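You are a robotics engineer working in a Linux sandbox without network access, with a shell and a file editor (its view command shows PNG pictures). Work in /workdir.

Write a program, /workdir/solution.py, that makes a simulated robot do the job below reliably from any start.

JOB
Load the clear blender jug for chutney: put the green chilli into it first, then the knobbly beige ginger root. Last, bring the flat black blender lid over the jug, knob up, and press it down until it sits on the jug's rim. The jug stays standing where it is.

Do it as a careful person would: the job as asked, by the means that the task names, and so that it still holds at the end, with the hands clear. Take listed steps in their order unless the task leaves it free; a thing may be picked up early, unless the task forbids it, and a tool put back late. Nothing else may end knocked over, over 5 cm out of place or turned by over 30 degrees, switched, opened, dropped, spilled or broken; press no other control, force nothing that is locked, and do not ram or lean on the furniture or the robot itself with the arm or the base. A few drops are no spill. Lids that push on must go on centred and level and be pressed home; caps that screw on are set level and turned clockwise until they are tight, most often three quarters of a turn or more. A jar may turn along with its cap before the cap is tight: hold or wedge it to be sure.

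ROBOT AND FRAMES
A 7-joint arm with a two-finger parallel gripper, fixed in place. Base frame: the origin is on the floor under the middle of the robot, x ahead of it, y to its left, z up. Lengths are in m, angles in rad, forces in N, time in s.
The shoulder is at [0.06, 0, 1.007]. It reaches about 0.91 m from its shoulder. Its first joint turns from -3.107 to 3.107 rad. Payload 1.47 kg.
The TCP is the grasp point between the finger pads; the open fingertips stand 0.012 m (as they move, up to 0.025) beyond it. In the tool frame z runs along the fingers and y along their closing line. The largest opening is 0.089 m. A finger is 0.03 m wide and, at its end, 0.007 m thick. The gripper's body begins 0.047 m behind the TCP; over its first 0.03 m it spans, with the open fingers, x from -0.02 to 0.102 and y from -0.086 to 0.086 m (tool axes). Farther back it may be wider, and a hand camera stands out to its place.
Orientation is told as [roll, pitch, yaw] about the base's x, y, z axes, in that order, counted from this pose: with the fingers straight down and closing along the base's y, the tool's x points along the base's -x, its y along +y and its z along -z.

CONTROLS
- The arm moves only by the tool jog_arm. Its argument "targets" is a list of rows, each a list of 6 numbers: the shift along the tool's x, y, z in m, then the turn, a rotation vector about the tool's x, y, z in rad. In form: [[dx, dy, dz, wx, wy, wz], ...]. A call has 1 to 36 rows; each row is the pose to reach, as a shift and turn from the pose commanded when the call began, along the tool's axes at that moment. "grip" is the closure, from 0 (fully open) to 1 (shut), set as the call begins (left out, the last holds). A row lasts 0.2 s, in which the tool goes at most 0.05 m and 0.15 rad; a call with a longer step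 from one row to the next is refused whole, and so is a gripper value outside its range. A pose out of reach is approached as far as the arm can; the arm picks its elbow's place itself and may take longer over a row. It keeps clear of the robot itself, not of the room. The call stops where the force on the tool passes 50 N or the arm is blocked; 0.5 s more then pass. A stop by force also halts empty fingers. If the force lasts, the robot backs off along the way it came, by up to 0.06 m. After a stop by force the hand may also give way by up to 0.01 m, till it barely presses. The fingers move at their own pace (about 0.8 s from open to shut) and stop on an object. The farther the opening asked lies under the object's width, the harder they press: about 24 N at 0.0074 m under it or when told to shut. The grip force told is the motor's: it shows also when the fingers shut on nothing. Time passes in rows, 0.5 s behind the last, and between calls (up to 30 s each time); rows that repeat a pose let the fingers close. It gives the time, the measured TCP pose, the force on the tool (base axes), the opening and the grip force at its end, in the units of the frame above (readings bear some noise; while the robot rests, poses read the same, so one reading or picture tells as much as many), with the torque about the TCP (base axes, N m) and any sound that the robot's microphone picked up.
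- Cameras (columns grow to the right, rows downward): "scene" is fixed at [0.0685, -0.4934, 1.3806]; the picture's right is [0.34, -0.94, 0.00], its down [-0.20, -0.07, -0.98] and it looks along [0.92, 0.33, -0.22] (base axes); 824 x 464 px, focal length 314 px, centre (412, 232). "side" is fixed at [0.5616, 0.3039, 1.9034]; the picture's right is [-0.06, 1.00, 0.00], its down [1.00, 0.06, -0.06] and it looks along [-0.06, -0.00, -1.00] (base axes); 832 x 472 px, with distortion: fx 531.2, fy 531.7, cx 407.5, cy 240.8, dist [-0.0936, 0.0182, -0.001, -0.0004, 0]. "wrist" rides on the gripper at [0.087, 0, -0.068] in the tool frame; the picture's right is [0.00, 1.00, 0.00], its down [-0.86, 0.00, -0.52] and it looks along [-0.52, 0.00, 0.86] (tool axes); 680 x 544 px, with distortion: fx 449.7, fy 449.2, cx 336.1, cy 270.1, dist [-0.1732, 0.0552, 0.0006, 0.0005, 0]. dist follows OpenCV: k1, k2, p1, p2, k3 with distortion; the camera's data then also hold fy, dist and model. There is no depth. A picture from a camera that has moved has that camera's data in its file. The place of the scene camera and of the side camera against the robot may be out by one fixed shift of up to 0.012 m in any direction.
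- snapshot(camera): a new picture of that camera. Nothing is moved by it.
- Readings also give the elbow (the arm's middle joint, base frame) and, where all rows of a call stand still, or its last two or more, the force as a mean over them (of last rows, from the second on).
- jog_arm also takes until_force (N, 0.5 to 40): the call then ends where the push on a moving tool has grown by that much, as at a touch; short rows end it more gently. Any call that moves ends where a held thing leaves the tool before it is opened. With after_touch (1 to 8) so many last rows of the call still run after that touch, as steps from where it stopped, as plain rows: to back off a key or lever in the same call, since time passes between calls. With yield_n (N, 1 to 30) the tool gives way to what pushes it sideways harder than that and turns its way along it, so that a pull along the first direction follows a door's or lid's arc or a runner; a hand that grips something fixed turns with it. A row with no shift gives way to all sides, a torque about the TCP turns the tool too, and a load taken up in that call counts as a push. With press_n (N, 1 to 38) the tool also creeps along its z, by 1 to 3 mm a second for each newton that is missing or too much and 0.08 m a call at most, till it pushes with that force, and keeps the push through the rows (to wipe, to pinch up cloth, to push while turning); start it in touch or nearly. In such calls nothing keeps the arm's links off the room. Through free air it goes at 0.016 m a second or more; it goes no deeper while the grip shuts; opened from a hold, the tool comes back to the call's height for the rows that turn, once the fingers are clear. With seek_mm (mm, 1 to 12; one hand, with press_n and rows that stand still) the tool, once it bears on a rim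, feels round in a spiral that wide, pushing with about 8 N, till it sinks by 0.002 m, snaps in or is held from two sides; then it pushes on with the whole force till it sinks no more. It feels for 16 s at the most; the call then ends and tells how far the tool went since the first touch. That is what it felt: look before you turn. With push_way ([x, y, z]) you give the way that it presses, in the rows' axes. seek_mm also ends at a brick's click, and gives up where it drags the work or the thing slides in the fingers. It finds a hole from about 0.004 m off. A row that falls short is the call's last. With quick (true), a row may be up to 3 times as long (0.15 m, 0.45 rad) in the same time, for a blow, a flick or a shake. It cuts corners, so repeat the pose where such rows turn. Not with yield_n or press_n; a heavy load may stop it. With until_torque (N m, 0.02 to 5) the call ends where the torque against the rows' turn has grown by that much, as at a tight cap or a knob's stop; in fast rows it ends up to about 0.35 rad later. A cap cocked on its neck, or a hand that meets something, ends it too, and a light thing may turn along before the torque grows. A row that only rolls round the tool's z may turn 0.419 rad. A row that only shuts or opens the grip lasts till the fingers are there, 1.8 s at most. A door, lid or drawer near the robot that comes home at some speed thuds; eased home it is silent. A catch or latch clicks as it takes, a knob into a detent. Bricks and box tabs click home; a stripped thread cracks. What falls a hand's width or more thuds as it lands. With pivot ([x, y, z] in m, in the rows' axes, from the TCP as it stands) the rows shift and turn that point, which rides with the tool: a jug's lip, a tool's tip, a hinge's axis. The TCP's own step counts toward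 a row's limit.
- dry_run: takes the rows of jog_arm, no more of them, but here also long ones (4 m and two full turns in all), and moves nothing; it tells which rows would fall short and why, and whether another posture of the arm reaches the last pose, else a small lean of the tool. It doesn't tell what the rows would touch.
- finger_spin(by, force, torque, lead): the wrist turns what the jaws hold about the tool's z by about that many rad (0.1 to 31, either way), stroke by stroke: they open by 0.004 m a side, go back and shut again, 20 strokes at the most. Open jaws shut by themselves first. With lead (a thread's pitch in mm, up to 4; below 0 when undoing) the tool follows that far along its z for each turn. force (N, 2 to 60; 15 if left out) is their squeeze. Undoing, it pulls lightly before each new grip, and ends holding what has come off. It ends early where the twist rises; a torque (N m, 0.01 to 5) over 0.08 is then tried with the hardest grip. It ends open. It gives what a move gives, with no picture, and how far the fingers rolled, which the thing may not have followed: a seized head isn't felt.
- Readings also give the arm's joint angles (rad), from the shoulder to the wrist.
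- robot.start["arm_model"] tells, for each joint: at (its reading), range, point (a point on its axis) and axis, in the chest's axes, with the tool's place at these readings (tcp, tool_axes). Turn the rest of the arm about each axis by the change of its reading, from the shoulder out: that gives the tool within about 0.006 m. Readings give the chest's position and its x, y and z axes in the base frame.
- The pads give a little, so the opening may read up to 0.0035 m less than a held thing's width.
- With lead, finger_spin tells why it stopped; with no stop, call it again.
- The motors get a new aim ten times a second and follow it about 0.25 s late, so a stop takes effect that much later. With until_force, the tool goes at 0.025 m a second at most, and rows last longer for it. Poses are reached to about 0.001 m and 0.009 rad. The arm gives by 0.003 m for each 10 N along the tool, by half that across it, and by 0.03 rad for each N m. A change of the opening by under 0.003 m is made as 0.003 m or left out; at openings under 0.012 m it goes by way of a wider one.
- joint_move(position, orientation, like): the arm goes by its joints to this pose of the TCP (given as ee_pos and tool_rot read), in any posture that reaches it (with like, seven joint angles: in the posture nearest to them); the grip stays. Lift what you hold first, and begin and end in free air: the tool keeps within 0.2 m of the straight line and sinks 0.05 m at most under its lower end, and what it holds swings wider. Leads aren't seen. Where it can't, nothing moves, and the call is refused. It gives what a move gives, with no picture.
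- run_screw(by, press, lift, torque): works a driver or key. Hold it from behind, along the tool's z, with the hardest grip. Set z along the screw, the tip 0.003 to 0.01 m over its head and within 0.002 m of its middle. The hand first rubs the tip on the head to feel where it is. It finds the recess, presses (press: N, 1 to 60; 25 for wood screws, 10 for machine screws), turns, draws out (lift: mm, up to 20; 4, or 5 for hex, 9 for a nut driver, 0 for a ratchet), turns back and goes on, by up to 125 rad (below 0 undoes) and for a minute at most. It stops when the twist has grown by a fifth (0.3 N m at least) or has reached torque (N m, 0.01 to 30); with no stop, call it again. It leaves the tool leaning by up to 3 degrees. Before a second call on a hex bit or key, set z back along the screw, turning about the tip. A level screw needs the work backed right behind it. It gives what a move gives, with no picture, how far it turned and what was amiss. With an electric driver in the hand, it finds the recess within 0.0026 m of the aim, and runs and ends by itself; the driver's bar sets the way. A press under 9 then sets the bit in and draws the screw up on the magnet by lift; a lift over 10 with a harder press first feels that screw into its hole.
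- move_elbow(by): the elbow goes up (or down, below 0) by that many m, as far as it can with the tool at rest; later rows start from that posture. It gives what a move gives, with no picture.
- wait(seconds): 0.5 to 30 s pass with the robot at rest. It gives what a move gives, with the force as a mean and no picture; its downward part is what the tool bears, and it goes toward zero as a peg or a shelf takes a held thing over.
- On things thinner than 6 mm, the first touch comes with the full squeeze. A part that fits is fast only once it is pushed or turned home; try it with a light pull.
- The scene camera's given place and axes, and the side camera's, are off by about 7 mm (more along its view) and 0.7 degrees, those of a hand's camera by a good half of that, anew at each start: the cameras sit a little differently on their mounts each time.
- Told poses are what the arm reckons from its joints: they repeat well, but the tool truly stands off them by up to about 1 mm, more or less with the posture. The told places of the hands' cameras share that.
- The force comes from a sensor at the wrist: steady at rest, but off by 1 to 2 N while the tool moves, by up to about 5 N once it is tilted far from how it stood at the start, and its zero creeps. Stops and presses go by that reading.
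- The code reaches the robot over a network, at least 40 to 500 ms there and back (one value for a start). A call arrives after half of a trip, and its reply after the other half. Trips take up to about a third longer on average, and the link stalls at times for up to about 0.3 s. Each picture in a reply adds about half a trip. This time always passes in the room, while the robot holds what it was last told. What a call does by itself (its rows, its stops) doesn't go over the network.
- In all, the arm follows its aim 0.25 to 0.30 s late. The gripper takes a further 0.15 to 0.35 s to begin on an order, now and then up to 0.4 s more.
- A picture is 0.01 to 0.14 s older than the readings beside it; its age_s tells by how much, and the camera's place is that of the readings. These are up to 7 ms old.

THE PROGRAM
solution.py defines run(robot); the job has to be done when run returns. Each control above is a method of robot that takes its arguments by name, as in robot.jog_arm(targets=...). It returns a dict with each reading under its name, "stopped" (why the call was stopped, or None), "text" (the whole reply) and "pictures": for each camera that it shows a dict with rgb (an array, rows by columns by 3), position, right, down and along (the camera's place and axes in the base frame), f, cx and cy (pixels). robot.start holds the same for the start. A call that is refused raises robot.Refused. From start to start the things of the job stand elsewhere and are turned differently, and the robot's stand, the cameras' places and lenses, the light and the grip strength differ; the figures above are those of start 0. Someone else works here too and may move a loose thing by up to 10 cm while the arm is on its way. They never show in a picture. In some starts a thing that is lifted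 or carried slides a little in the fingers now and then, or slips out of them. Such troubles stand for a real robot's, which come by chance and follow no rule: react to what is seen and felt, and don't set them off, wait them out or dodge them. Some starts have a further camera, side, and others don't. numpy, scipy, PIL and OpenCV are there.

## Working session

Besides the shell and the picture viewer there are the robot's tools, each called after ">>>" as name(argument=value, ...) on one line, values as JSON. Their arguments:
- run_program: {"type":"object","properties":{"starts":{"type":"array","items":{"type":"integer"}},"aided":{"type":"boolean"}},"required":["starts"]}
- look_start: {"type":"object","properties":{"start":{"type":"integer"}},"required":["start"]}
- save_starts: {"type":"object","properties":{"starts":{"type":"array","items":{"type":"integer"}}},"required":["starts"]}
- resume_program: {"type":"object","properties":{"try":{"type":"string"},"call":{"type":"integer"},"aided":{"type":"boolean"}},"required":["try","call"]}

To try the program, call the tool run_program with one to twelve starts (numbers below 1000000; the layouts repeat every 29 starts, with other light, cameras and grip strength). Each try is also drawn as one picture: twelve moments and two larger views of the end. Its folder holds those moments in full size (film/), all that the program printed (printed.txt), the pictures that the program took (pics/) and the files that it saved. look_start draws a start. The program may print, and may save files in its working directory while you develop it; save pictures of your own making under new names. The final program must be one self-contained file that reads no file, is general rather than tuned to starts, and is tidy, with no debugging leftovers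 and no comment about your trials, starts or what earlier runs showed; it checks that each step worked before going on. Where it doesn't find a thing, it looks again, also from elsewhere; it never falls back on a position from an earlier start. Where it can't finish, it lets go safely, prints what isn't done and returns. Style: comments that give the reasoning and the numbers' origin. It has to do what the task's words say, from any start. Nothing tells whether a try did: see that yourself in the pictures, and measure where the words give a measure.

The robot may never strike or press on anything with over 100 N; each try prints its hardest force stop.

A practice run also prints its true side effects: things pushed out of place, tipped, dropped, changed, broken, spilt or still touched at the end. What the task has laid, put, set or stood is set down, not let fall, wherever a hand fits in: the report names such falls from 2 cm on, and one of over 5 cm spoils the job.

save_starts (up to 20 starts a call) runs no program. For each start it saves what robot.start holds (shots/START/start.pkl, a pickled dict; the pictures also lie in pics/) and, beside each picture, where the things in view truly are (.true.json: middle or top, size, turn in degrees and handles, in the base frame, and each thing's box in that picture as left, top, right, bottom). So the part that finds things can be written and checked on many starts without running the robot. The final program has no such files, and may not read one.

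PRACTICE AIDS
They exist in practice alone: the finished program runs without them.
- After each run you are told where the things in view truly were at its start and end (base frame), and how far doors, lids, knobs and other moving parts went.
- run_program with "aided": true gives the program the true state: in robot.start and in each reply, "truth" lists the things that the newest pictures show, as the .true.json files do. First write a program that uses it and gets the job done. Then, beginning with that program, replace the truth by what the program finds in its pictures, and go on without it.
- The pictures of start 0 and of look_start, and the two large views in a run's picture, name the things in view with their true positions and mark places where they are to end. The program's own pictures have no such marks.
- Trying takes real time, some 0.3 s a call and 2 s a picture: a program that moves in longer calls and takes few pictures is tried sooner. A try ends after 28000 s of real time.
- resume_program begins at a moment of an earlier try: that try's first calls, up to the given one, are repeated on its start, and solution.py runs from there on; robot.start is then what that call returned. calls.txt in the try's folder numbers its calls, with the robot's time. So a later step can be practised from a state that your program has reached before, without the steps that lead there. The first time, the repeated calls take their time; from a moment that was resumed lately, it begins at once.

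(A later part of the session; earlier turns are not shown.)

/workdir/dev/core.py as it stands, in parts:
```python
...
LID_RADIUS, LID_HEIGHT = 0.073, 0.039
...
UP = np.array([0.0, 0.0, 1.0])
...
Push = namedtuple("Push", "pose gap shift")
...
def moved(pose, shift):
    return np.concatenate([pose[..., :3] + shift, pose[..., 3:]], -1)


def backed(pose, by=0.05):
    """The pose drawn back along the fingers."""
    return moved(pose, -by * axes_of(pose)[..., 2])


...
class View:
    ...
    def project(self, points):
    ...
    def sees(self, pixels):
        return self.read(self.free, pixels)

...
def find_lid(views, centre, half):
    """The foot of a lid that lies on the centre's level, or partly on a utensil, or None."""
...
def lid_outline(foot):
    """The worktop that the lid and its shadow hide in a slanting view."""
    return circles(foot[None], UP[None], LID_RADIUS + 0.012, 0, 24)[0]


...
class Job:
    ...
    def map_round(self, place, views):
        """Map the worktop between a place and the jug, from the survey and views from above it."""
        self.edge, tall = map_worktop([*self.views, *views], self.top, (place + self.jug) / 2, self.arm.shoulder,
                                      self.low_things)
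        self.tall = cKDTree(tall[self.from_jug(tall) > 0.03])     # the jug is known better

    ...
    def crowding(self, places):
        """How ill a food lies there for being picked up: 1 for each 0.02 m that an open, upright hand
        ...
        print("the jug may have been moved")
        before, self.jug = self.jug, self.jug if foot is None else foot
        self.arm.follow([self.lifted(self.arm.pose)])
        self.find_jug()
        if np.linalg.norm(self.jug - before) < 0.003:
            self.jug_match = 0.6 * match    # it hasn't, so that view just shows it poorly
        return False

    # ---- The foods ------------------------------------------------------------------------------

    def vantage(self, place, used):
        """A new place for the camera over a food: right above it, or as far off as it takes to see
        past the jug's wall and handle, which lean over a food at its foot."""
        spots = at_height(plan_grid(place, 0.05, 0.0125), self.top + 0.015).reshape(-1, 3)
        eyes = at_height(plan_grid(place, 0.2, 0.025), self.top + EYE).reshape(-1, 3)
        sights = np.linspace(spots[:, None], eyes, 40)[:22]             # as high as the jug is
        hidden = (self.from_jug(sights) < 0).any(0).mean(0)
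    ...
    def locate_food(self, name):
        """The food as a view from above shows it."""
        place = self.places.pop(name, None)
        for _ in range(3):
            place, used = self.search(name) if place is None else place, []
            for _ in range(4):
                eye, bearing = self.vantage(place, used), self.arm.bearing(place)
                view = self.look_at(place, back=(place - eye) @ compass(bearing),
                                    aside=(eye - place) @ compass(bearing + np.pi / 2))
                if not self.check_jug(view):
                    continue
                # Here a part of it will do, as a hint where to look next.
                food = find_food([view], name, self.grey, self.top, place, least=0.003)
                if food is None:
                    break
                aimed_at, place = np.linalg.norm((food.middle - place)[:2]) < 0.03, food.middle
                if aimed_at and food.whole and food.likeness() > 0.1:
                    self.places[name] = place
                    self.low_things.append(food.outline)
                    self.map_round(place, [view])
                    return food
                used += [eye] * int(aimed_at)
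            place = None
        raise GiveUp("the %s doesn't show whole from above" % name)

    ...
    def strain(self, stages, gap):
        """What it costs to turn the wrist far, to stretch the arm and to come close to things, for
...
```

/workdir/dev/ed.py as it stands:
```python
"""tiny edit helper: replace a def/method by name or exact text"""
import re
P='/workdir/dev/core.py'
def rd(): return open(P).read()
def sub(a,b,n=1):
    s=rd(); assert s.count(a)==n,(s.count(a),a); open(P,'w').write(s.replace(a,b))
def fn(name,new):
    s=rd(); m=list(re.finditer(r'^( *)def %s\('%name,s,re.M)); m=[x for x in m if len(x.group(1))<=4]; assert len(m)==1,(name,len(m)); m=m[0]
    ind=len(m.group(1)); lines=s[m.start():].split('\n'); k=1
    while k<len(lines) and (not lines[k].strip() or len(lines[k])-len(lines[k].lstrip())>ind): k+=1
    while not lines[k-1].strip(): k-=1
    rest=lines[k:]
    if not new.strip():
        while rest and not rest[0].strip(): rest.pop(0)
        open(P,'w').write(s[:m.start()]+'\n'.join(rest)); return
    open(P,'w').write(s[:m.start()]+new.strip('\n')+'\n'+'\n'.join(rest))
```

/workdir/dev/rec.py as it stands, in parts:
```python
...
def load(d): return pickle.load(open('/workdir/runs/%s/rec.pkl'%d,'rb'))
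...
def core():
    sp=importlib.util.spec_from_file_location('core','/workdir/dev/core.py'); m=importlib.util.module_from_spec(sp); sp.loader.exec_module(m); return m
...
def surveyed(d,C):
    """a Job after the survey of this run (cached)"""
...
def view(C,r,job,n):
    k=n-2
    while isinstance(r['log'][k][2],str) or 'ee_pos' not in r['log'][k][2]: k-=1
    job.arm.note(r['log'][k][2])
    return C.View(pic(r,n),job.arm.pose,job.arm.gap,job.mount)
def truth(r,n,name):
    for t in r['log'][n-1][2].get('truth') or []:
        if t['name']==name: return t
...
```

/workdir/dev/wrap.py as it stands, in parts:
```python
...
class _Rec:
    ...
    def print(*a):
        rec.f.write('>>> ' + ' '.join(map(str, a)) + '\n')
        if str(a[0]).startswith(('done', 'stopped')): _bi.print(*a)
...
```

View /workdir/v/m.png

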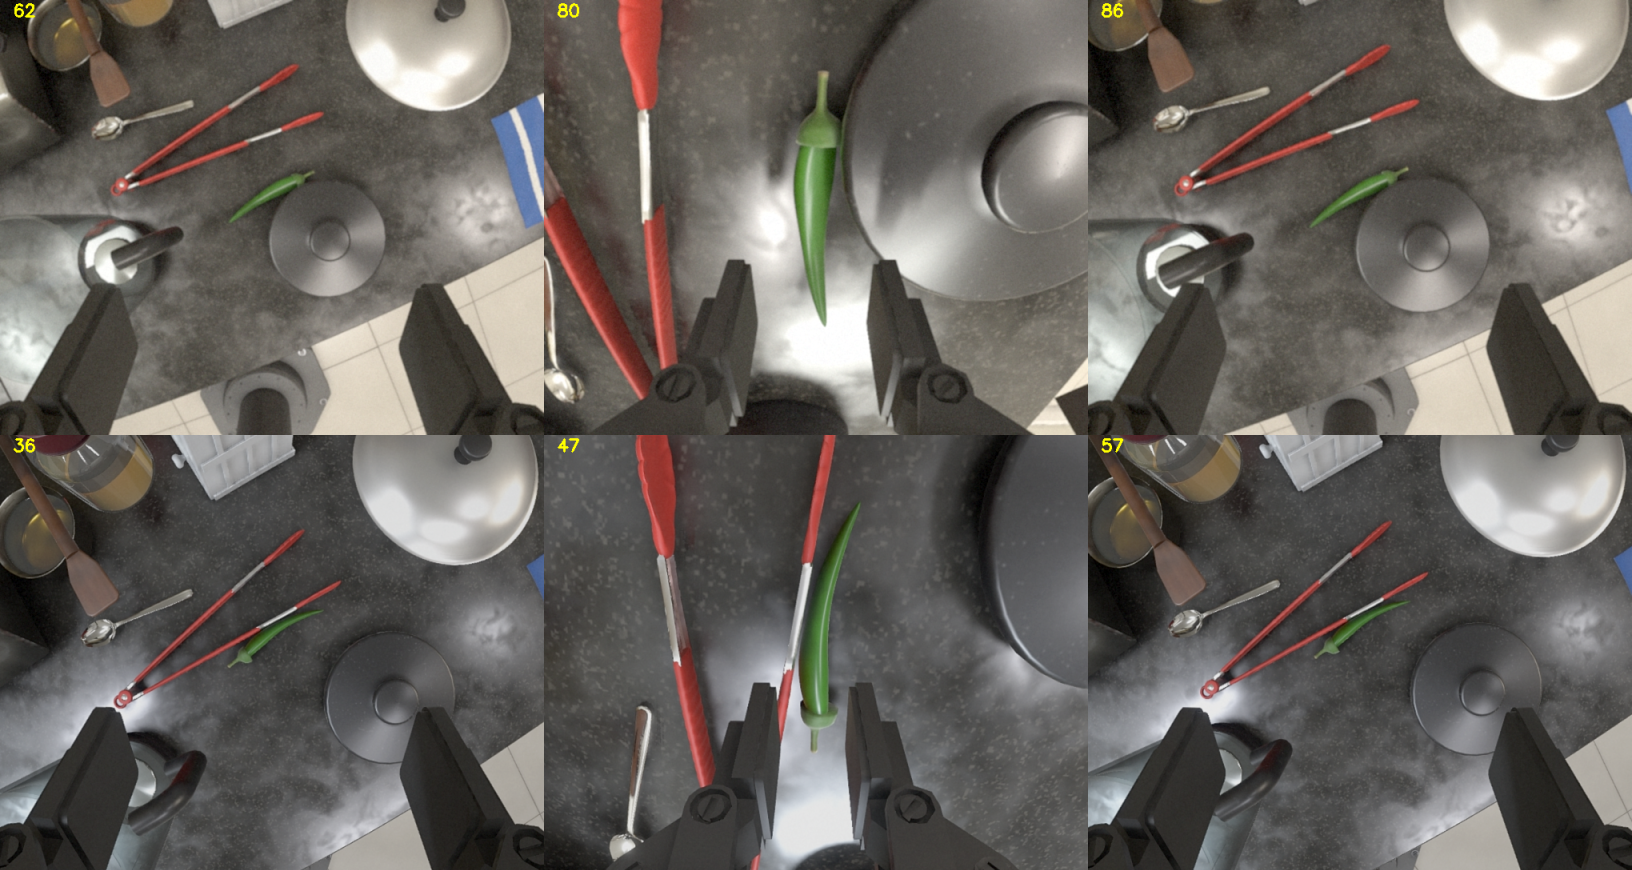

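```bash
cd /workdir && sed -n '/^43 /,/^143 /p' runs/049_start86/log.txt | grep -vE 'dry_|wait|>>> PLAN' | awk '{ if ($2=="snap") {if ($3!=p) print $1,$3; p=$3} else print }' | sed 's/q\[[^]]*\]//' | cut -c1-170 | grep -vE ' 1\.[01][0-9]*\] '; cd dev; python - <<'E'
from rec import *
r=load('049_start86')
for n in (26,47,57,68,78,88,100,123,139,160): print(n,[(t['centre'],t['yaw']) for t in r['log'][n-1][2]['truth'] if t['name'] in('tongs','chilli')])
E
```

```text
44 jog_ {'targets': 1,'grip': 0.7369114745078245} 77.3 [0.6898,0.0538,1.1525] [0.0,0.66,-2.895] F[0.0,0.4,0.2] gap 0.0232    
45 jog_ {'targets': 13} 80.7 [0.7601,0.1863,0.8772] [0.002,0.15,2.506] F[0.3,0.2,0.1] gap 0.0232    
46 jog_ {'targets': 2} 81.7 [0.7621,0.186,0.8779] [0.004,0.15,2.508] F[0.0,0.2,-0.3] gap 0.0232    
47 chi[0.771,0.174,0.807]/136.0/82
48 jog_ {'targets': 1,'grip': 0.8942148452943413} 83.3 [0.7622,0.186,0.878] [0.002,0.15,2.508] F[-0.1,0.4,-0.1] gap 0.0099    
49 jog_ {'targets': 11,'until_force': 3.5} 86.2 [0.7668,0.1821,0.8488] [0.002,0.15,2.508] F[0.1,-0.3,1.0] gap 0.0099  stopped in row 11: the force on the tool changed by 
50 jog_ {'targets': 1,'grip': 0.3264771647720688} 87.7 [0.7671,0.183,0.8489] [0.004,0.15,2.501] F[0.0,-0.1,-0.1] gap 0.0605    
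51 jog_ {'targets': 1,'grip': 0.7369114745078245} 89.1 [0.7672,0.1831,0.8491] [0.002,0.15,2.501] F[0.0,0.2,0.5] gap 0.0236    
52 jog_ {'targets': 7,'until_force': 3.5} 90.2 [0.7676,0.1826,0.8489] [-0.002,0.15,2.501] F[0.5,0.4,0.5] gap 0.0236  stopped in row 3: the force on the tool changed by as
53 jog_ {'targets': 2} 91.2 [0.7615,0.1858,0.8786] [-0.004,0.152,2.503] F[-0.3,0.0,0.1] gap 0.0236    
>>> the fingers didn't come down on both sides of the chilli
55 jog_ {'targets': 11} 95.8 [0.7259,0.1661,1.0999] [0.0,0.478,-2.894] F[0.3,0.3,0.1] gap 0.0232    
56 jog_ {'targets': 1,'grip': 0.0} 97.6 [0.7259,0.1661,1.0997] [0.0,0.478,-2.895] F[0.0,0.4,0.0] gap 0.0887    
58 jog_ {'targets': 3} 100.8 [0.7243,0.1664,1.1589] [0.0,0.489,-2.896] F[0.3,0.3,0.1] gap 0.0887    
60 jog_ {'targets': 4} 102.3 [0.6396,0.2491,1.1532] [-0.002,0.662,-2.896] F[0.5,0.3,0.3] gap 0.0887    
62 jog_ {'targets': 7} 104.6 [0.6892,0.0544,1.1523] [0.002,0.653,-2.893] F[0.0,-0.1,0.5] gap 0.0887    
65 jog_ {'targets': 1,'grip': 0.7353085932562884} 108.4 [0.6892,0.0543,1.1524] [0.0,0.651,-2.893] F[0.1,0.1,0.1] gap 0.0232    
66 jog_ {'targets': 13} 111.8 [0.7632,0.1872,0.8779] [-0.002,0.152,2.506] F[-0.1,0.1,-0.3] gap 0.0232    
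67 jog_ {'targets': 2} 112.8 [0.7617,0.1867,0.8782] [-0.002,0.154,2.508] F[0.1,0.2,0.0] gap 0.0232    
69 jog_ {'targets': 1,'grip': 0.8926119640428053} 114.2 [0.7616,0.1866,0.8781] [-0.002,0.151,2.508] F[-0.2,0.1,0.0] gap 0.0087    
70 jog_ {'targets': 11,'until_force': 3.5} 117.3 [0.7679,0.1827,0.8487] [-0.002,0.151,2.508] F[-0.4,-0.1,1.6] gap 0.0087  stopped in row 11: the force on the tool changed
71 jog_ {'targets': 1,'grip': 0.32886961775818935} 118.7 [0.7676,0.1824,0.8486] [-0.002,0.151,2.508] F[-0.1,0.2,0.0] gap 0.0592    
72 jog_ {'targets': 1,'grip': 0.7353085932562884} 119.9 [0.7676,0.1826,0.8489] [-0.002,0.151,2.507] F[-0.1,0.5,0.3] gap 0.0236    
73 jog_ {'targets': 7,'until_force': 3.5} 121.1 [0.7679,0.1827,0.8475] [0.0,0.15,2.507] F[-0.2,0.4,-0.3] gap 0.0232  stopped in row 3: the force on the tool changed by as
74 jog_ {'targets': 2} 122.3 [0.7617,0.1864,0.8786] [0.002,0.148,2.506] F[0.3,0.2,-0.3] gap 0.0232    
>>> the fingers didn't come down on both sides of the chilli
76 jog_ {'targets': 11} 126.9 [0.7241,0.1668,1.0993] [0.003,0.483,-2.899] F[0.1,0.0,0.1] gap 0.0232    
77 jog_ {'targets': 1,'grip': 0.0} 128.7 [0.7241,0.1667,1.0993] [0.003,0.483,-2.899] F[-0.1,0.1,0.3] gap 0.0883    
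78 chi[0.77,0.174,0.807]/136.0/80
79 jog_ {'targets': 3} 131.9 [0.7234,0.1661,1.159] [0.002,0.489,-2.89] F[0.1,0.0,0.3] gap 0.0883    
81 jog_ {'targets': 4} 133.6 [0.6397,0.2484,1.1531] [-0.002,0.656,-2.903] F[0.0,0.1,0.0] gap 0.0883    
83 jog_ {'targets': 7} 135.8 [0.6881,0.0535,1.1524] [-0.002,0.655,-2.899] F[0.1,0.3,0.0] gap 0.0883    
86 jog_ {'targets': 1,'grip': 0.749229187655807} 140.1 [0.688,0.0538,1.1525] [-0.002,0.655,-2.899] F[0.1,0.3,0.0] gap 0.022    
87 jog_ {'targets': 27} 146.2 [0.7515,0.1924,0.8776] [0.0,-0.154,-0.63] F[0.2,0.1,-0.2] gap 0.022    
89 jog_ {'targets': 1,'grip': 0.9065325584423238} 147.6 [0.7516,0.1923,0.8779] [0.0,-0.154,-0.63] F[0.2,0.1,0.0] gap 0.0084    
90 jog_ {'targets': 11,'until_force': 3.5} 150.4 [0.7573,0.1887,0.8478] [0.002,-0.154,-0.63] F[-0.9,-0.1,2.6] gap 0.0081    
91 jog_ {'targets': 1,'grip': 0.33051374560427227} 152.0 [0.7569,0.1882,0.8459] [0.003,-0.149,-0.639] F[0.1,0.2,-0.2] gap 0.0601    
92 jog_ {'targets': 1,'grip': 0.749229187655807} 153.4 [0.7569,0.1882,0.8459] [0.003,-0.149,-0.639] F[0.0,0.2,-0.1] gap 0.022    
93 jog_ {'targets': 6,'until_force': 3.5} 155.0 [0.7574,0.1885,0.8391] [0.005,-0.148,-0.63] F[-0.2,-0.1,0.5] gap 0.022  stopped in row 5: the force on the tool changed by
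94 jog_ {'targets': 2} 156.2 [0.7499,0.1921,0.8772] [-0.006,-0.149,-0.637] F[-0.4,0.2,-0.2] gap 0.022    
>>> the fingers didn't come down on both sides of the chilli
>>> there is no clear way for the hand
>>> looking for the chilli
97 jog_ {'targets': 7} 161.9 [0.6969,0.1774,1.0706] [-0.005,-0.148,-0.639] F[0.0,0.2,-0.1] gap 0.022    
98 jog_ {'targets': 1,'grip': 0.0} 163.7 [0.6968,0.1773,1.0706] [-0.005,-0.148,-0.639] F[0.0,0.3,-0.1] gap 0.0883    
99 join  167.1 [0.5304,-0.0958,1.2273] [-0.003,0.618,2.945] F[-0.1,0.6,0.1] gap 0.0883    
100 chi[0.77,0.174,0.807]/136.0/82
101 join  169.2 [0.5308,0.0945,1.2269] [0.0,0.62,-2.943] F[-0.1,0.2,0.4] gap 0.0883    
103 join  170.6 [0.4558,0.2704,1.2276] [0.005,0.618,-2.543] F[-0.1,-0.2,0.0] gap 0.0883    
105 join  172.7 [0.32,0.4035,1.2268] [-0.003,0.616,-2.145] F[0.4,-0.8,0.6] gap 0.0883    
107 join  174.2 [0.1421,0.4726,1.2269] [0.004,0.62,-1.738] F[0.4,-0.9,0.5] gap 0.0883    
109 join  175.5 [-0.0488,0.4662,1.2275] [0.0,0.623,-1.344] F[0.0,-1.0,0.1] gap 0.0883    
111 jog_ {'targets': 22} 181.7 [0.7244,0.1693,1.1004] [0.003,0.482,-2.89] F[-0.1,0.0,0.4] gap 0.0883    
112 join  183.4 [0.7246,0.1667,1.0992] [0.003,0.48,-2.895] F[0.1,0.2,-0.1] gap 0.0883    
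114 jog_ {'targets': 3} 186.5 [0.7232,0.1666,1.1591] [-0.005,0.487,-2.897] F[0.2,0.0,-0.1] gap 0.0883    
116 jog_ {'targets': 4} 188.0 [0.6391,0.2498,1.1532] [0.007,0.658,-2.894] F[0.1,0.0,0.2] gap 0.0883    
118 jog_ {'targets': 7} 190.2 [0.6899,0.0545,1.1515] [-0.005,0.663,-2.896] F[-0.2,0.0,0.0] gap 0.0883    
121 jog_ {'targets': 1,'grip': 0.728231938472074} 193.9 [0.6899,0.0545,1.1515] [-0.004,0.663,-2.896] F[0.0,0.0,0.1] gap 0.0236    
122 jog_ {'targets': 17} 198.0 [0.7697,0.158,0.8795] [-0.199,-0.148,2.407] F[0.3,-0.3,0.1] gap 0.0236    
124 jog_ {'targets': 17,'until_force': 3.5} 202.4 [0.7728,0.1712,0.8344] [-0.199,-0.15,2.398] F[-0.4,-0.6,0.8] gap 0.0236  stopped in row 17: the force on the tool change
125 jog_ {'targets': 3} 203.7 [0.7697,0.1579,0.8794] [-0.201,-0.155,2.407] F[0.2,-0.5,0.4] gap 0.0236    
>>> the fingers didn't come down on both sides of the chilli
127 jog_ {'targets': 16} 209.2 [0.7244,0.1672,1.0991] [0.005,0.485,-2.894] F[-0.3,0.1,0.0] gap 0.0236    
128 jog_ {'targets': 1,'grip': 0.0} 211.0 [0.7243,0.1673,1.0991] [0.005,0.485,-2.894] F[-0.1,0.2,0.2] gap 0.0887    
130 jog_ {'targets': 3} 214.2 [0.7232,0.1675,1.1589] [-0.004,0.484,-2.897] F[-0.2,-0.2,0.1] gap 0.0887    
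132 jog_ {'targets': 4} 215.9 [0.6394,0.2488,1.1528] [0.002,0.661,-2.895] F[0.1,0.1,0.2] gap 0.0887    
134 jog_ {'targets': 6} 217.8 [0.688,0.0542,1.1532] [-0.001,0.66,-2.895] F[0.0,0.0,0.5] gap 0.0887    
137 jog_ {'targets': 1,'grip': 0.7282192361930397} 221.5 [0.688,0.0545,1.153] [-0.001,0.658,-2.895] F[0.3,-0.1,0.5] gap 0.0239    
138 jog_ {'targets': 24} 226.9 [0.7698,0.1587,0.8803] [0.201,0.152,-0.742] F[0.0,-0.5,-0.2] gap 0.0239    
140 jog_ {'targets': 17,'until_force': 3.5} 231.1 [0.7709,0.1701,0.8305] [0.199,0.152,-0.735] F[0.1,-0.5,0.3] gap 0.0239    
142 jog_ {'targets': 1,'grip': 0.8518147418110172} 232.4 [0.771,0.17,0.8307] [0.201,0.152,-0.735] F[0.0,-0.4,0.6] gap 0.0133    
143 jog_ {'targets': 1,'grip': 0.8866462024851746} 233.8 [0.771,0.17,0.8307] [0.201,0.152,-0.735] F[0.0,-0.6,0.4] gap 0.0099    
26 [([0.762, 0.163, 0.81], 145.0), ([0.771, 0.24, 0.815], -42.0)]
47 [([0.771, 0.174, 0.807], 136.0), ([0.773, 0.243, 0.815], -41.0)]
57 [([0.771, 0.174, 0.807], 136.0), ([0.772, 0.243, 0.815], -41.0)]
68 [([0.771, 0.174, 0.807], 136.0), ([0.772, 0.243, 0.815], -41.0)]
78 [([0.77, 0.174, 0.807], 136.0), ([0.771, 0.241, 0.815], -41.0)]
88 [([0.77, 0.174, 0.807], 136.0), ([0.771, 0.241, 0.815], -41.0)]
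100 [([0.77, 0.174, 0.807], 136.0)]
123 [([0.77, 0.174, 0.807], 136.0), ([0.779, 0.254, 0.815], -37.0)]
139 [([0.77, 0.174, 0.807], 136.0), ([0.779, 0.254, 0.815], -37.0)]
160 [([0.769, 0.173, 0.807], 134.0), ([0.779, 0.254, 0.815], -37.0)]
```

```bash
cd /workdir/dev && cat > e10.py <<'E'
from ed import *
sub('''                    self.low_things.append(food.outline)
                    self.map_round(place, [view])
''','''                    self.low_things.append(food.outline)
                    self.follow_lid(view)
                    self.map_round(place, [view])
''')
sub('''    # ---- The foods ------''','''    def follow_lid(self, view):
        """Note the lid's place anew if the view shows it, as someone may have moved it by 0.1 m."""
        if "lid" in self.places:
            foot = find_lid([view], np.r_[self.places["lid"][:2], self.top], 0.11)
            if foot is not None:
                self.places["lid"] = foot
                self.low_things.append(lid_outline(foot))

    # ---- The foods ------''')
E
python e10.py; cat > t23.py <<'E'
from rec import *
import os,time
from multiprocessing import Pool
def one(d):
    C=core(); r,job=surveyed(d,C); out=[]
    home=job.places['lid'].copy(); rng=np.random.default_rng(1)
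    for i,l in enumerate(r['log']):
        if l[0]=='snapshot' and i>17:
            v=view(C,r,job,i+1); t=truth(r,i+1,'blender lid')
            if v.at[2]<1.15 or v.gap<0.085 or (t and t['centre'][2]>0.83): continue
            job.places['lid']=old=home+np.r_[rng.uniform(-0.07,0.07,2),0]; t0=time.time(); job.follow_lid(v)
            p=job.places['lid']; out.append('-' if p is old else '%.0f'%(1000*np.linalg.norm(p[:2]-(t['centre'][:2] if t else home[:2]))))
            if len(out)>7: break
    return d+' '+' '.join(out)+' (%.1fs)'%(time.time()-t0)
if __name__=='__main__':
    ds=sorted(os.path.basename(os.path.dirname(f)) for f in glob.glob('/workdir/runs/03[5-8]_*/rec.pkl'))+['049_start71']
    print('\n'.join(Pool(2).map(one,ds)))
E
time python t23.py
```

```text
035_start58 1 1 - - - - - 1 (0.1s)
035_start59 - 1 - - - 0 1 (0.1s)
035_start60 2 1 - - - 1 0 0 (0.1s)
035_start61 1 2 - - - 2 2 (0.1s)
035_start62 1 3 - 3 2 (0.1s)
035_start63 1 - - - 1 (0.1s)
036_start64 1 1 - 1 0 (0.1s)
036_start65 1 2 - 2 1 (0.1s)
036_start66 - 2 - 2 2 1 2 (0.1s)
036_start67 3 0 - 0 1 (0.1s)
036_start68 2 0 - 1 1 1 1 1 (0.1s)
036_start69 3 2 - 2 1 1 1 (0.1s)
036_start70 - 2 - - 1 1 (0.1s)
036_start71 1 2 - 2 2 (0.1s)
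037_start72 2 - - - 1 (0.1s)
037_start73 2 2 3 1 - 1 1 (0.1s)
037_start74 2 2 0 - - 0 1 (0.1s)
037_start75 0 29 - - 38 1 1 1 (0.1s)
037_start76 - 1 - 1 1 (0.1s)
037_start77 1 - - - 1 (0.1s)
037_start78 1 28 - 28 1 (0.1s)
037_start79 2 - - - 1 (0.1s)
038_start80 1 0 - 1 1 (0.1s)
038_start81 1 - - - - - 0 (0.1s)
038_start82 - 1 - 0 1 (0.1s)
038_start83 - 1 - 1 0 (0.1s)
038_start84 - - - - 3 3 2 (0.1s)
038_start85 2 0 - 0 0 1 1 (0.1s)
038_start86 1 1 1 1 4 - - - (0.3s)
049_start71 1 1 0 2 2 2 1 1 (0.1s)
real	0m27.602s
user	0m43.234s
sys	0m3.016s
```

```bash
cd /workdir/dev && python - <<'E'
from ed import *
sub('''            if foot is not None:
                self.places["lid"] = foot
''','''            # Without its knob in sight, an arc of the lid's edge may be taken for another.
            if foot is not None and view.sees(view.project(foot + LID_HEIGHT * UP)):
                self.places["lid"] = foot
''')
E
python t23.py | tr '\n' ';'; awk 'length>115{print FILENAME": "FNR": "length}' core.py; python -m pyflakes core.py 2>&1 | head
```

```text
035_start58 1 - - - - - - - (0.1s);035_start59 - 1 - - - 0 1 (0.1s);035_start60 2 1 - - - 1 0 0 (0.1s);035_start61 1 2 - - - 2 2 (0.1s);035_start62 1 - - - 2 (0.1s);035_start63 1 - - - 1 (0.1s);036_start64 1 1 - 1 0 (0.1s);036_start65 1 2 - 2 1 (0.1s);036_start66 - - - - 2 1 2 (0.1s);036_start67 3 0 - 0 1 (0.1s);036_start68 2 0 - 1 1 1 1 1 (0.1s);036_start69 3 2 - 2 1 1 1 (0.1s);036_start70 - 2 - - 1 1 (0.1s);036_start71 - 2 - 2 2 (0.1s);037_start72 2 - - - 1 (0.1s);037_start73 2 2 3 1 - 1 1 (0.1s);037_start74 2 2 0 - - 0 1 (0.1s);037_start75 0 - - - - 1 1 1 (0.1s);037_start76 - 1 - 1 1 (0.1s);037_start77 - - - - 1 (0.1s);037_start78 1 - - - 1 (0.1s);037_start79 - - - - 1 (0.1s);038_start80 1 0 - 1 1 (0.1s);038_start81 1 -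 - - - - 0 (0.1s);038_start82 - 1 - 0 1 (0.1s);038_start83 - - - - 0 (0.1s);038_start84 - - - - 3 3 2 (0.1s);038_start85 2 0 - 0 0 1 1 (0.1s);038_start86 - - - - - - - - (0.3s);049_start71 - 1 0 2 2 2 - 1 (0.1s);core.py: 1262: 118
core.py: 1280: 120
core.py: 1286: 116
python3.13: No module named pyflakes
```

```bash
cd /workdir/dev && sed -n '1255,1292p' core.py
```

```text
        """The shifts that take the food to a better place without running it into the jug or the lid
        or near the edge: (the cost of that place and of utensils in the way, shift)."""
        now, outline = self.crowding(food.middle), food.outline[::5]
        for angle, length in itertools.product(np.linspace(0, 2 * np.pi, 24, endpoint=False), lengths):
            shifts = np.linspace(0, length, 9)[:, None] * compass(angle)
            crowding, swept = self.crowding(food.middle + shifts), outline + shifts[:, None]
            clear = np.minimum(self.from_things(swept), inset(self.edge, swept) - 0.02).min(1)
            if crowding[-1] < now - 0.7 and crowding.max() < now + 0.5 and clear.min() > min(clear[0], 0.005) - 0.002:
                yield crowding[-1] + 3 * (low.query(swept[1:])[0] < 0.003).any(1).mean(), shifts[-1]

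    def plan_pushes(self, food, low, tried):
        """Pushes with their costs.  Shut fingers fit where open ones don't, and a food goes straight
        ahead of them the better, the nearer to its middle they meet it."""
        headings = self.arm.bearing(food.middle) + np.linspace(-2.8, 2.8, 15)
        angles = np.array(list(itertools.product(np.linspace(-0.4, 0.4, 5), np.linspace(-0.5, 0.75, 6), headings)))
        tilts, plans = 3 * angles[:, 1] ** 2 + 6 * angles[:, 0] ** 2, []
        for (cost, shift), lane in itertools.product(self.slides(food, low, (0.045, 0.09)), (0, 0.012, -0.012)):
            way = shift / np.linalg.norm(shift)
            poses, overhang = behind_food(food, angles, way, lane)
            behind = (food.middle - poses[:, :3]) @ way
            costs = DETOUR + cost + tilts + abs(lane) / 0.015 + abs(behind) / 0.04 + overhang / 0.005
            for plan, blame in tried:
                if isinstance(plan, Push):
                    costs += blame * (0.5 + (np.linalg.norm((poses - plan.pose)[:, :2], axis=1) < 0.015))
            # The fingers go 0.01 m before the food starts to move.
            plans += [(c, Push(pose, 0.0, shift + 0.01 * way)) for c, pose in zip(costs[behind > 0], poses[behind > 0])]
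        plans.sort(key=lambda plan: plan[0])
        options = []
        for start in range(0, len(plans), 500):
            costs, pushes = zip(*plans[start:start + 500])
            poses, shifts = np.array([p.pose for p in pushes]), np.array([p.shift for p in pushes])
            costs += self.strain([poses, *(moved(poses, share * shifts) for share in (1, 0.5)), backed(poses)], 0.0)
            usable = np.flatnonzero(np.isfinite(costs))
            usable = usable[self.intrusion(poses[usable], 0.0, low, 0.002) == 0]
            options += [(costs[k], pushes[k]) for k in usable]
            # The rest can't be cheaper than the best so far.
            if len(options) > 25 and min(option[0] for option in options) < plans[start:][:500][-1][0]:
                break
```

```bash
cd /workdir/dev && cat > e11.py <<'E'
from ed import *
sub('''            if crowding[-1] < now - 0.7 and crowding.max() < now + 0.5 and clear.min() > min(clear[0], 0.005) - 0.002:
''','''            better = crowding[-1] < now - 0.7 and crowding.max() < now + 0.5    # by 0.014 m; on the way, 0.01
            if better and clear.min() > min(clear[0], 0.005) - 0.002:
''')
sub('''            plans += [(c, Push(pose, 0.0, shift + 0.01 * way)) for c, pose in zip(costs[behind > 0], poses[behind > 0])]
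''','''            plans += [(costs[k], Push(poses[k], 0.0, shift + 0.01 * way)) for k in np.flatnonzero(behind > 0)]
''')
sub('''        for start in range(0, len(plans), 500):
            costs, pushes = zip(*plans[start:start + 500])
            poses, shifts = np.array([p.pose for p in pushes]), np.array([p.shift for p in pushes])
            costs += self.strain([poses, *(moved(poses, share * shifts) for share in (1, 0.5)), backed(poses)], 0.0)
''','''        # Clearances take long to work out, so that is done in batches, the cheapest pushes first.
        for start in range(0, len(plans), 500):
            least, pushes = zip(*plans[start:start + 500])
            poses, shifts = np.array([p.pose for p in pushes]), np.array([p.shift for p in pushes])
            stages = [poses, moved(poses, shifts), moved(poses, shifts / 2), backed(poses)]
            costs = least + self.strain(stages, 0.0)
''')
sub('''            # The rest can't be cheaper than the best so far.
            if len(options) > 25 and min(option[0] for option in options) < plans[start:][:500][-1][0]:
                break
''','''            if len(options) > 25 and min(option[0] for option in options) < least[-1]:
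                break                           # the rest can't be cheaper
''')
sub("better = crowding[-1] < now - 0.7 and crowding.max() < now + 0.5    # by 0.014 m; on the way, 0.01\n",
    "# It has to gain 0.014 m of room, and may lose 0.01 m on the way.\n            better = crowding[-1] < now - 0.7 and crowding.max() < now + 0.5\n")
E
python e11.py; awk 'length>115{print FILENAME": "FNR": "length}' core.py; cp core.py core_v10.py; cd ..; cat dev/core.py dev/wrap.py > solution.py
```

```text
(no output)
```

>>> run_program(starts=[107,73,100,106,109,103], aided=true)

```text
start 107: the program ran to its end; ended at 171 s after 98 calls; force stops 0; side effects: none; picture: runs/050_start107/film.png
truly, at the start (base frame, m): chilli middle [0.486, 0.14, 0.81], turned 158.0 degrees; blender jug middle [0.555, 0.308, 0.903], turned -45.0 degrees; ginger root middle [0.407, 0.441, 0.814], turned 72.0 degrees; blender lid middle [0.676, -0.028, 0.819], turned 46.0 degrees
truly, at the end (base frame, m): chilli middle [0.531, 0.347, 0.854], turned -137.0 degrees; blender jug middle [0.555, 0.308, 0.903], turned -45.0 degrees; ginger root middle [0.541, 0.319, 0.85], turned -179.0 degrees; blender lid middle [0.537, 0.325, 1.012], turned 81.0 degrees; tongs middle [0.735, 0.276, 0.815], turned -42.0 degrees; oil spoon middle [0.718, 0.364, 0.807], turned 127.0 degrees; right burner knob middle [0.574, 0.54, 0.881], turned to 0.0 degrees (shut 0.0, open 170.0)
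truly, parts that move: right burner knob turns from 0 (shut) to 170 (open) degrees: 0 at the start, 0 to 0 on the way, 0 at the end; middle burner knob turns from 0 (shut) to 170 (open) degrees: 0 at the start, 0 to 0 on the way, 0 at the end; left burner knob turns from 0 (shut) to 170 (open) degrees: 0 at the start, 0 to 0 on the way, 0 at the end; top right drawers drawer slides from 0 (shut) to 475 (open) mm: 0 at the start, 0 to 0 on the way, 0 at the end
done: the chilli and the ginger are in the jug and its lid is on

start 73: the program ran to its end; ended at 191 s after 115 calls; force stops 0; side effects: none; picture: runs/050_start73/film.png
truly, at the start (base frame, m): chilli middle [0.558, 0.237, 0.81], turned 141.0 degrees; blender jug middle [0.626, 0.308, 0.903], turned -45.0 degrees; ginger root middle [0.377, 0.503, 0.814], turned -86.0 degrees; blender lid middle [0.725, 0.07, 0.819], turned -9.0 degrees
truly, at the end (base frame, m): chilli middle [0.621, 0.32, 0.851], turned -156.0 degrees; blender jug middle [0.626, 0.308, 0.903], turned -45.0 degrees; ginger root middle [0.601, 0.331, 0.852], turned -151.0 degrees; blender lid middle [0.609, 0.325, 1.012], turned 16.0 degrees; tongs middle [0.806, 0.276, 0.815], turned -42.0 degrees; oil spoon middle [0.788, 0.364, 0.807], turned 127.0 degrees; right burner knob middle [0.645, 0.54, 0.881], turned to 0.0 degrees (shut 0.0, open 170.0)
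truly, parts that move: right burner knob turns from 0 (shut) to 170 (open) degrees: 0 at the start, 0 to 0 on the way, 0 at the end; middle burner knob turns from 0 (shut) to 170 (open) degrees: 0 at the start, 0 to 0 on the way, 0 at the end; right pot cupboard door turns from 0 (shut) to 108 (open) degrees: 0 at the start, 0 to 0 on the way, 0 at the end; left pot cupboard door turns from 0 (shut) to 108 (open) degrees: 0 at the start, 0 to 0 on the way, 0 at the end; left burner knob turns from 0 (shut) to 170 (open) degrees: 0 at the start, 0 to 0 on the way, 0 at the end; top right drawers drawer slides from 0 (shut) to 475 (open) mm: 0 at the start, 0 to 0 on the way, 0 at the end; second right drawers drawer slides from 0 (shut) to 475 (open) mm: 0 at the start, 0 to 0 on the way, 0 at the end
done: the chilli and the ginger are in the jug and its lid is on

start 100: the program ran to its end; ended at 197 s after 111 calls; force stops 0; side effects: none; picture: runs/050_start100/film.png
truly, at the start (base frame, m): chilli middle [0.711, 0.275, 0.81], turned -33.0 degrees; blender jug middle [0.555, 0.379, 0.903], turned -45.0 degrees; ginger root middle [0.224, 0.663, 0.814], turned 170.0 degrees; blender lid middle [0.68, 0.089, 0.819], turned 68.0 degrees
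truly, at the end (base frame, m): chilli middle [0.549, 0.396, 0.853], turned 56.0 degrees; blender jug middle [0.555, 0.379, 0.903], turned -45.0 degrees; ginger root middle [0.528, 0.408, 0.85], turned -135.0 degrees; blender lid middle [0.537, 0.396, 1.012], turned 100.0 degrees; tongs middle [0.736, 0.347, 0.815], turned -42.0 degrees; oil spoon middle [0.718, 0.435, 0.807], turned 127.0 degrees; right burner knob middle [0.574, 0.611, 0.881], turned to 0.0 degrees (shut 0.0, open 170.0)
truly, parts that move: right burner knob turns from 0 (shut) to 170 (open) degrees: 0 at the start, 0 to 0 on the way, 0 at the end; spice rack drawer slides from 0 (shut) to 70 (open) mm: 0 at the start, 0 to 0 on the way, 0 at the end; top right drawers drawer slides from 0 (shut) to 475 (open) mm: 0 at the start, 0 to 0 on the way, 0 at the end; middle burner knob turns from 0 (shut) to 170 (open) degrees: 0 at the start, 0 to 0 on the way, 0 at the end; left burner knob turns from 0 (shut) to 170 (open) degrees: 0 at the start, 0 to 0 on the way, 0 at the end; second right drawers drawer slides from 0 (shut) to 475 (open) mm: 0 at the start, 0 to 0 on the way, 0 at the end; right pot cupboard door turns from 0 (shut) to 108 (open) degrees: 0 at the start, 0 to 0 on the way, 0 at the end; kitchen scale tare button slides from 0 (shut) to 2 (open) mm: -0 at the start, -0 to -0 on the way, -0 at the end
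done: the chilli and the ginger are in the jug and its lid is on

start 106: the program ran to its end; ended at 166 s after 91 calls; force stops 0; side effects: none; picture: runs/050_start106/film.png
truly, at the start (base frame, m): chilli middle [0.497, 0.243, 0.81], turned -125.0 degrees; blender jug middle [0.371, 0.378, 0.903], turned -13.0 degrees; ginger root middle [0.18, 0.449, 0.814], turned -106.0 degrees; blender lid middle [0.704, 0.006, 0.819], turned 64.0 degrees
truly, at the end (base frame, m): chilli middle [0.363, 0.374, 0.853], turned -153.0 degrees; blender jug middle [0.371, 0.378, 0.903], turned -13.0 degrees; ginger root middle [0.336, 0.389, 0.85], turned -127.0 degrees; blender lid middle [0.346, 0.384, 1.012], turned 128.0 degrees; right burner knob middle [0.574, 0.54, 0.881], turned to 0.0 degrees (shut 0.0, open 170.0)
truly, parts that move: right burner knob turns from 0 (shut) to 170 (open) degrees: 0 at the start, 0 to 0 on the way, 0 at the end; middle burner knob turns from 0 (shut) to 170 (open) degrees: 0 at the start, 0 to 0 on the way, 0 at the end; right pot cupboard door turns from 0 (shut) to 108 (open) degrees: 0 at the start, 0 to 0 on the way, 0 at the end; left pot cupboard door turns from 0 (shut) to 108 (open) degrees: 0 at the start, 0 to 0 on the way, 0 at the end; left burner knob turns from 0 (shut) to 170 (open) degrees: 0 at the start, 0 to 0 on the way, 0 at the end; top right drawers drawer slides from 0 (shut) to 475 (open) mm: 0 at the start, 0 to 0 on the way, 0 at the end; second right drawers drawer slides from 0 (shut) to 475 (open) mm: 0 at the start, 0 to 0 on the way, 0 at the end; kitchen scale tare button slides from 0 (shut) to 2 (open) mm: -0 at the start, -0 to -0 on the way, -0 at the end
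done: the chilli and the ginger are in the jug and its lid is on

start 109: the program ran to its end; ended at 172 s after 100 calls; force stops 0; side effects: mixer jug was pushed out of place; picture: runs/050_start109/film.png
truly, at the start (base frame, m): chilli middle [0.462, 0.29, 0.81], turned 165.0 degrees; blender jug middle [0.555, 0.379, 0.903], turned -45.0 degrees; ginger root middle [0.3, 0.407, 0.814], turned 175.0 degrees; blender lid middle [0.668, 0.101, 0.819], turned -16.0 degrees
truly, at the end (base frame, m): chilli middle [0.544, 0.381, 0.851], turned 43.0 degrees; blender jug middle [0.537, 0.373, 0.903], turned -100.0 degrees; ginger root middle [0.538, 0.409, 0.849], turned 4.0 degrees; blender lid middle [0.541, 0.398, 1.012], turned 14.0 degrees; tongs middle [0.735, 0.347, 0.815], turned -42.0 degrees; oil spoon middle [0.718, 0.435, 0.807], turned 127.0 degrees; paprika jar middle [0.944, 0.386, 1.045], turned -135.0 degrees; right burner knob middle [0.574, 0.611, 0.881], turned to 0.0 degrees (shut 0.0, open 170.0)
truly, parts that move: right burner knob turns from 0 (shut) to 170 (open) degrees: 0 at the start, 0 to 0 on the way, 0 at the end; right pot cupboard door turns from 0 (shut) to 108 (open) degrees: 0 at the start, 0 to 0 on the way, 0 at the end; left pot cupboard door turns from 0 (shut) to 108 (open) degrees: 0 at the start, 0 to 0 on the way, 0 at the end; top right drawers drawer slides from 0 (shut) to 475 (open) mm: 0 at the start, 0 to 0 on the way, 0 at the end; second right drawers drawer slides from 0 (shut) to 475 (open) mm: 0 at the start, 0 to 0 on the way, 0 at the end
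done: the chilli and the ginger are in the jug and its lid is on

start 103: the program ran to its end; ended at 157 s after 88 calls; force stops 0; side effects: none; picture: runs/050_start103/film.png
truly, at the start (base frame, m): chilli middle [0.424, 0.215, 0.81], turned 0.0 degrees; blender jug middle [0.555, 0.308, 0.903], turned -45.0 degrees; ginger root middle [0.241, 0.448, 0.814], turned -35.0 degrees; blender lid middle [0.673, 0.092, 0.819], turned -60.0 degrees
truly, at the end (base frame, m): chilli middle [0.546, 0.333, 0.853], turned 61.0 degrees; blender jug middle [0.555, 0.308, 0.903], turned -45.0 degrees; ginger root middle [0.525, 0.332, 0.859], turned -149.0 degrees; blender lid middle [0.539, 0.327, 1.012], turned -39.0 degrees; tongs middle [0.735, 0.276, 0.815], turned -42.0 degrees; oil spoon middle [0.718, 0.364, 0.807], turned 127.0 degrees; right burner knob middle [0.574, 0.54, 0.881], turned to 0.0 degrees (shut 0.0, open 170.0)
truly, parts that move: right burner knob turns from 0 (shut) to 170 (open) degrees: 0 at the start, 0 to 0 on the way, 0 at the end; middle burner knob turns from 0 (shut) to 170 (open) degrees: 0 at the start, 0 to 0 on the way, 0 at the end; right pot cupboard door turns from 0 (shut) to 108 (open) degrees: 0 at the start, 0 to 0 on the way, 0 at the end; left pot cupboard door turns from 0 (shut) to 108 (open) degrees: 0 at the start, 0 to 0 on the way, 0 at the end; left burner knob turns from 0 (shut) to 170 (open) degrees: 0 at the start, 0 to 0 on the way, 0 at the end; top right drawers drawer slides from 0 (shut) to 475 (open) mm: 0 at the start, 0 to 0 on the way, 0 at the end; spice rack drawer slides from 0 (shut) to 70 (open) mm: 0 at the start, 0 to 0 on the way, 0 at the end; second right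 drawers drawer slides from 0 (shut) to 475 (open) mm: 0 at the start, 0 to 0 on the way, 0 at the end
done: the chilli and the ginger are in the jug and its lid is on
```

```bash
cd /workdir && cat dev/ms.sh; dev/ms.sh 050
```

```text
#!/bin/bash
# ms.sh runprefix : unusual messages per run
for d in /workdir/runs/$1_start*; do echo "== $(basename $d)"; grep '>>>' $d/log.txt | cut -c5-${2:-100} | grep -v -E "^(grasp|lid match|lid on jug|lid touch|held lid|lid stop|pressed|done|the lid sits|the (chilli|ginger) is in)" | sed 's/a move was stopped: stopped in //; s/; the commanded.*//' | head -${3:-14}; done
== 050_start100
the chilli has to be taken anew, by a better hold
== 050_start103
== 050_start106
== 050_start107
the ginger isn't where it was
== 050_start109
the ginger isn't where it was
== 050_start73
the chilli has to be taken anew, by a better hold
```

```bash
cd /workdir && sed -n '/^36 /,/^72 /p' runs/050_start109/log.txt | cut -c1-210
```

```text
36 jog_ {'targets': 1,'grip': 0.6359550561797753} 72.6 [0.5319,0.3598,1.0073] [0.021,0.888,-2.461] F[3.2,-6.1,-0.1] gap 0.0325 q[0.7,0.0,-0.0,2.3,0.0,-0.1,-0.0]   
37 jog_ {'targets': 3} 74.1 [0.5055,0.3975,1.0782] [-0.023,0.897,-2.442] F[-0.5,-1.4,0.2] gap 0.0325 q[0.5,-0.1,0.2,2.2,0.1,0.1,-0.0]   
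38 jog_ {'targets': 2} 75.1 [0.5188,0.3795,1.0752] [-0.004,0.892,-2.445] F[-0.6,-1.2,0.5] gap 0.0325 q[0.5,-0.1,0.2,2.3,0.1,0.1,-0.1]   
39 jog_ {'targets': 1,'grip': 0.0} 76.7 [0.5187,0.3796,1.0752] [-0.004,0.892,-2.443] F[-0.5,-1.2,0.4] gap 0.0887 q[0.5,-0.1,0.2,2.3,0.1,0.1,-0.1]   
40 jog_ {'targets': 5} 78.4 [0.5017,0.3679,1.1394] [-0.004,0.487,-2.45] F[-0.1,-1.0,0.3] gap 0.0887 q[0.5,-0.0,0.2,1.8,0.0,0.9,-0.0]   
41 snap   chi[0.541,0.384,0.85]/42.0/147 jug[0.537,0.373,0.903]/-100.0/0 gin[0.3,0.407,0.814]/175.0/0 lid[0.668,0.101,0.819]/-16.0/0
>>> the chilli is in the jug
42 jog_ {'targets': 7} 80.8 [0.2728,0.3698,1.0996] [0.005,0.478,-2.098] F[-0.6,-0.9,0.6] gap 0.0887 q[0.7,-0.6,0.3,2.3,0.2,0.9,-0.2]   
43 snap   chi[0.541,0.384,0.85]/42.0/147 jug[0.537,0.373,0.903]/-100.0/0 gin[0.3,0.407,0.814]/175.0/0 lid[0.668,0.101,0.819]/-16.0/0
44 dry_ {'targets': 6} every row is in reach 
45 jog_ {'targets': 1,'grip': 0.008828926325870179} 84.5 [0.2733,0.3695,1.0999] [0.005,0.478,-2.1] F[-0.6,-0.8,0.6] gap 0.0887 q[0.7,-0.6,0.3,2.3,0.2,0.9,-0.2]   
46 jog_ {'targets': 13} 87.8 [0.2957,0.408,0.8705] [-0.003,-0.002,-3.082] F[-0.1,0.1,0.2] gap 0.0887 q[0.4,0.2,0.7,2.2,-0.1,0.8,1.1]   
47 snap   chi[0.541,0.384,0.85]/42.0/147 jug[0.537,0.373,0.903]/-100.0/0 gin[0.38,0.36,0.814]/158.0/0 lid[0.668,0.101,0.819]/-16.0/0
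>>> the ginger isn't where it was
48 wait {'seconds': 1.0} 89.6 [0.2957,0.4078,0.8706] [-0.003,0.0,-3.081] F[-0.1,0.1,0.1] gap 0.0887 q[0.4,0.2,0.7,2.2,-0.1,0.8,1.1]   
49 jog_ {'targets': 13} 93.0 [0.2729,0.3684,1.1006] [0.003,0.484,-2.096] F[-0.5,-1.4,0.5] gap 0.0887 q[0.7,-0.6,0.3,2.3,0.3,0.9,-0.2]   
50 jog_ {'targets': 1,'grip': 0.0} 93.9 [0.273,0.3685,1.1003] [0.003,0.482,-2.098] F[-0.4,-1.3,0.5] gap 0.0887 q[0.7,-0.6,0.3,2.3,0.3,0.9,-0.2]   
51 snap   chi[0.541,0.384,0.85]/42.0/147 jug[0.537,0.373,0.903]/-100.0/0 gin[0.38,0.36,0.814]/158.0/0 lid[0.668,0.101,0.819]/-16.0/0
52 jog_ {'targets': 4} 95.7 [0.3463,0.3281,1.0992] [-0.003,0.482,-2.283] F[-0.5,-1.1,0.3] gap 0.0887 q[0.5,-0.5,0.2,2.3,0.2,0.9,-0.2]   
53 snap   chi[0.541,0.384,0.85]/42.0/147 jug[0.537,0.373,0.903]/-100.0/0 gin[0.38,0.36,0.814]/158.0/0 lid[0.668,0.101,0.819]/-16.0/0
54 dry_ {'targets': 10} every row is in reach 
55 jog_ {'targets': 1,'grip': 0.005505478044240064} 103.3 [0.346,0.3283,1.0992] [-0.003,0.482,-2.281] F[-0.7,-1.3,0.3] gap 0.0887 q[0.5,-0.5,0.3,2.3,0.2,0.9,-0.2]   
56 jog_ {'targets': 22} 108.4 [0.376,0.3626,0.8712] [0.002,0.002,-0.243] F[0.0,0.4,0.1] gap 0.0887 q[0.8,0.2,0.1,2.1,-0.0,0.8,-2.0]   
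57 snap   chi[0.541,0.384,0.85]/42.0/147 jug[0.537,0.373,0.903]/-100.0/0 gin[0.38,0.36,0.814]/158.0/0 lid[0.668,0.101,0.819]/-16.0/0
58 jog_ {'targets': 17,'until_force': 3.5} 112.6 [0.3754,0.3622,0.8204] [0.0,-0.007,-0.225] F[0.1,0.5,0.2] gap 0.0887 q[0.8,0.2,0.1,2.2,-0.0,0.7,-2.0]   
59 snap   chi[0.541,0.384,0.85]/42.0/147 jug[0.537,0.373,0.903]/-100.0/0 gin[0.38,0.36,0.814]/158.0/0 lid[0.668,0.101,0.819]/-16.0/0
60 jog_ {'targets': 1,'grip': 1.0} 114.8 [0.3757,0.3621,0.8207] [0.0,-0.007,-0.225] F[0.2,0.4,0.4] gap 0.0657 q[0.8,0.2,0.1,2.2,-0.0,0.7,-2.0]   
61 jog_ {'targets': 3} 116.0 [0.3757,0.3622,0.8711] [0.003,0.0,-0.234] F[-0.1,0.2,-0.5] gap 0.0657 q[0.7,0.2,0.1,2.1,-0.0,0.8,-2.0]   
62 dry_ {'targets': 12} every row is in reach 
63 dry_ {'targets': 14} every row is in reach 
64 jog_ {'targets': 30} 123.5 [0.5438,0.394,1.0553] [-0.002,0.335,-2.45] F[-0.3,-0.7,-0.6] gap 0.0657 q[0.9,0.2,-0.3,1.6,0.1,1.0,-0.1]   
65 jog_ {'targets': 2} 124.6 [0.5427,0.3948,1.0567] [0.003,0.345,-2.449] F[-0.3,-0.4,-0.6] gap 0.0657 q[0.9,0.2,-0.3,1.6,0.1,1.0,-0.1]   
66 snap   chi[0.541,0.384,0.85]/42.0/147 jug[0.537,0.373,0.903]/-100.0/0 gin[0.541,0.394,1.049]/30.0/20 lid[0.668,0.101,0.819]/-16.0/0
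67 jog_ {'targets': 13,'until_force': 3.5} 128.0 [0.5436,0.3941,1.0061] [0.003,0.347,-2.449] F[-0.2,-0.2,-0.1] gap 0.0657 q[0.9,0.3,-0.2,1.7,0.1,0.8,-0.1]   
68 jog_ {'targets': 1,'grip': 0.08202247191011236} 129.5 [0.5434,0.3942,1.0057] [-0.005,0.342,-2.45] F[-0.3,-0.6,0.4] gap 0.0815 q[0.9,0.3,-0.2,1.7,0.1,0.8,-0.1]   
69 jog_ {'targets': 3} 130.7 [0.5432,0.3939,1.057] [0.004,0.345,-2.449] F[-0.2,-0.7,0.1] gap 0.0815 q[0.9,0.2,-0.2,1.6,0.1,1.0,-0.1]   
70 jog_ {'targets': 1,'grip': 0.0} 131.9 [0.5425,0.3943,1.0571] [0.004,0.346,-2.452] F[-0.2,-0.6,0.5] gap 0.0883 q[0.9,0.2,-0.2,1.6,0.1,1.0,-0.0]   
71 jog_ {'targets': 4} 133.4 [0.5056,0.3692,1.1396] [-0.005,0.483,-2.456] F[-0.4,-1.0,0.1] gap 0.0883 q[0.9,-0.0,-0.2,1.8,-0.0,0.9,0.0]   
72 snap   chi[0.544,0.381,0.851]/43.0/148 jug[0.537,0.373,0.903]/-100.0/0 gin[0.538,0.409,0.849]/3.0/27 lid[0.668,0.101,0.819]/-16.0/0
```

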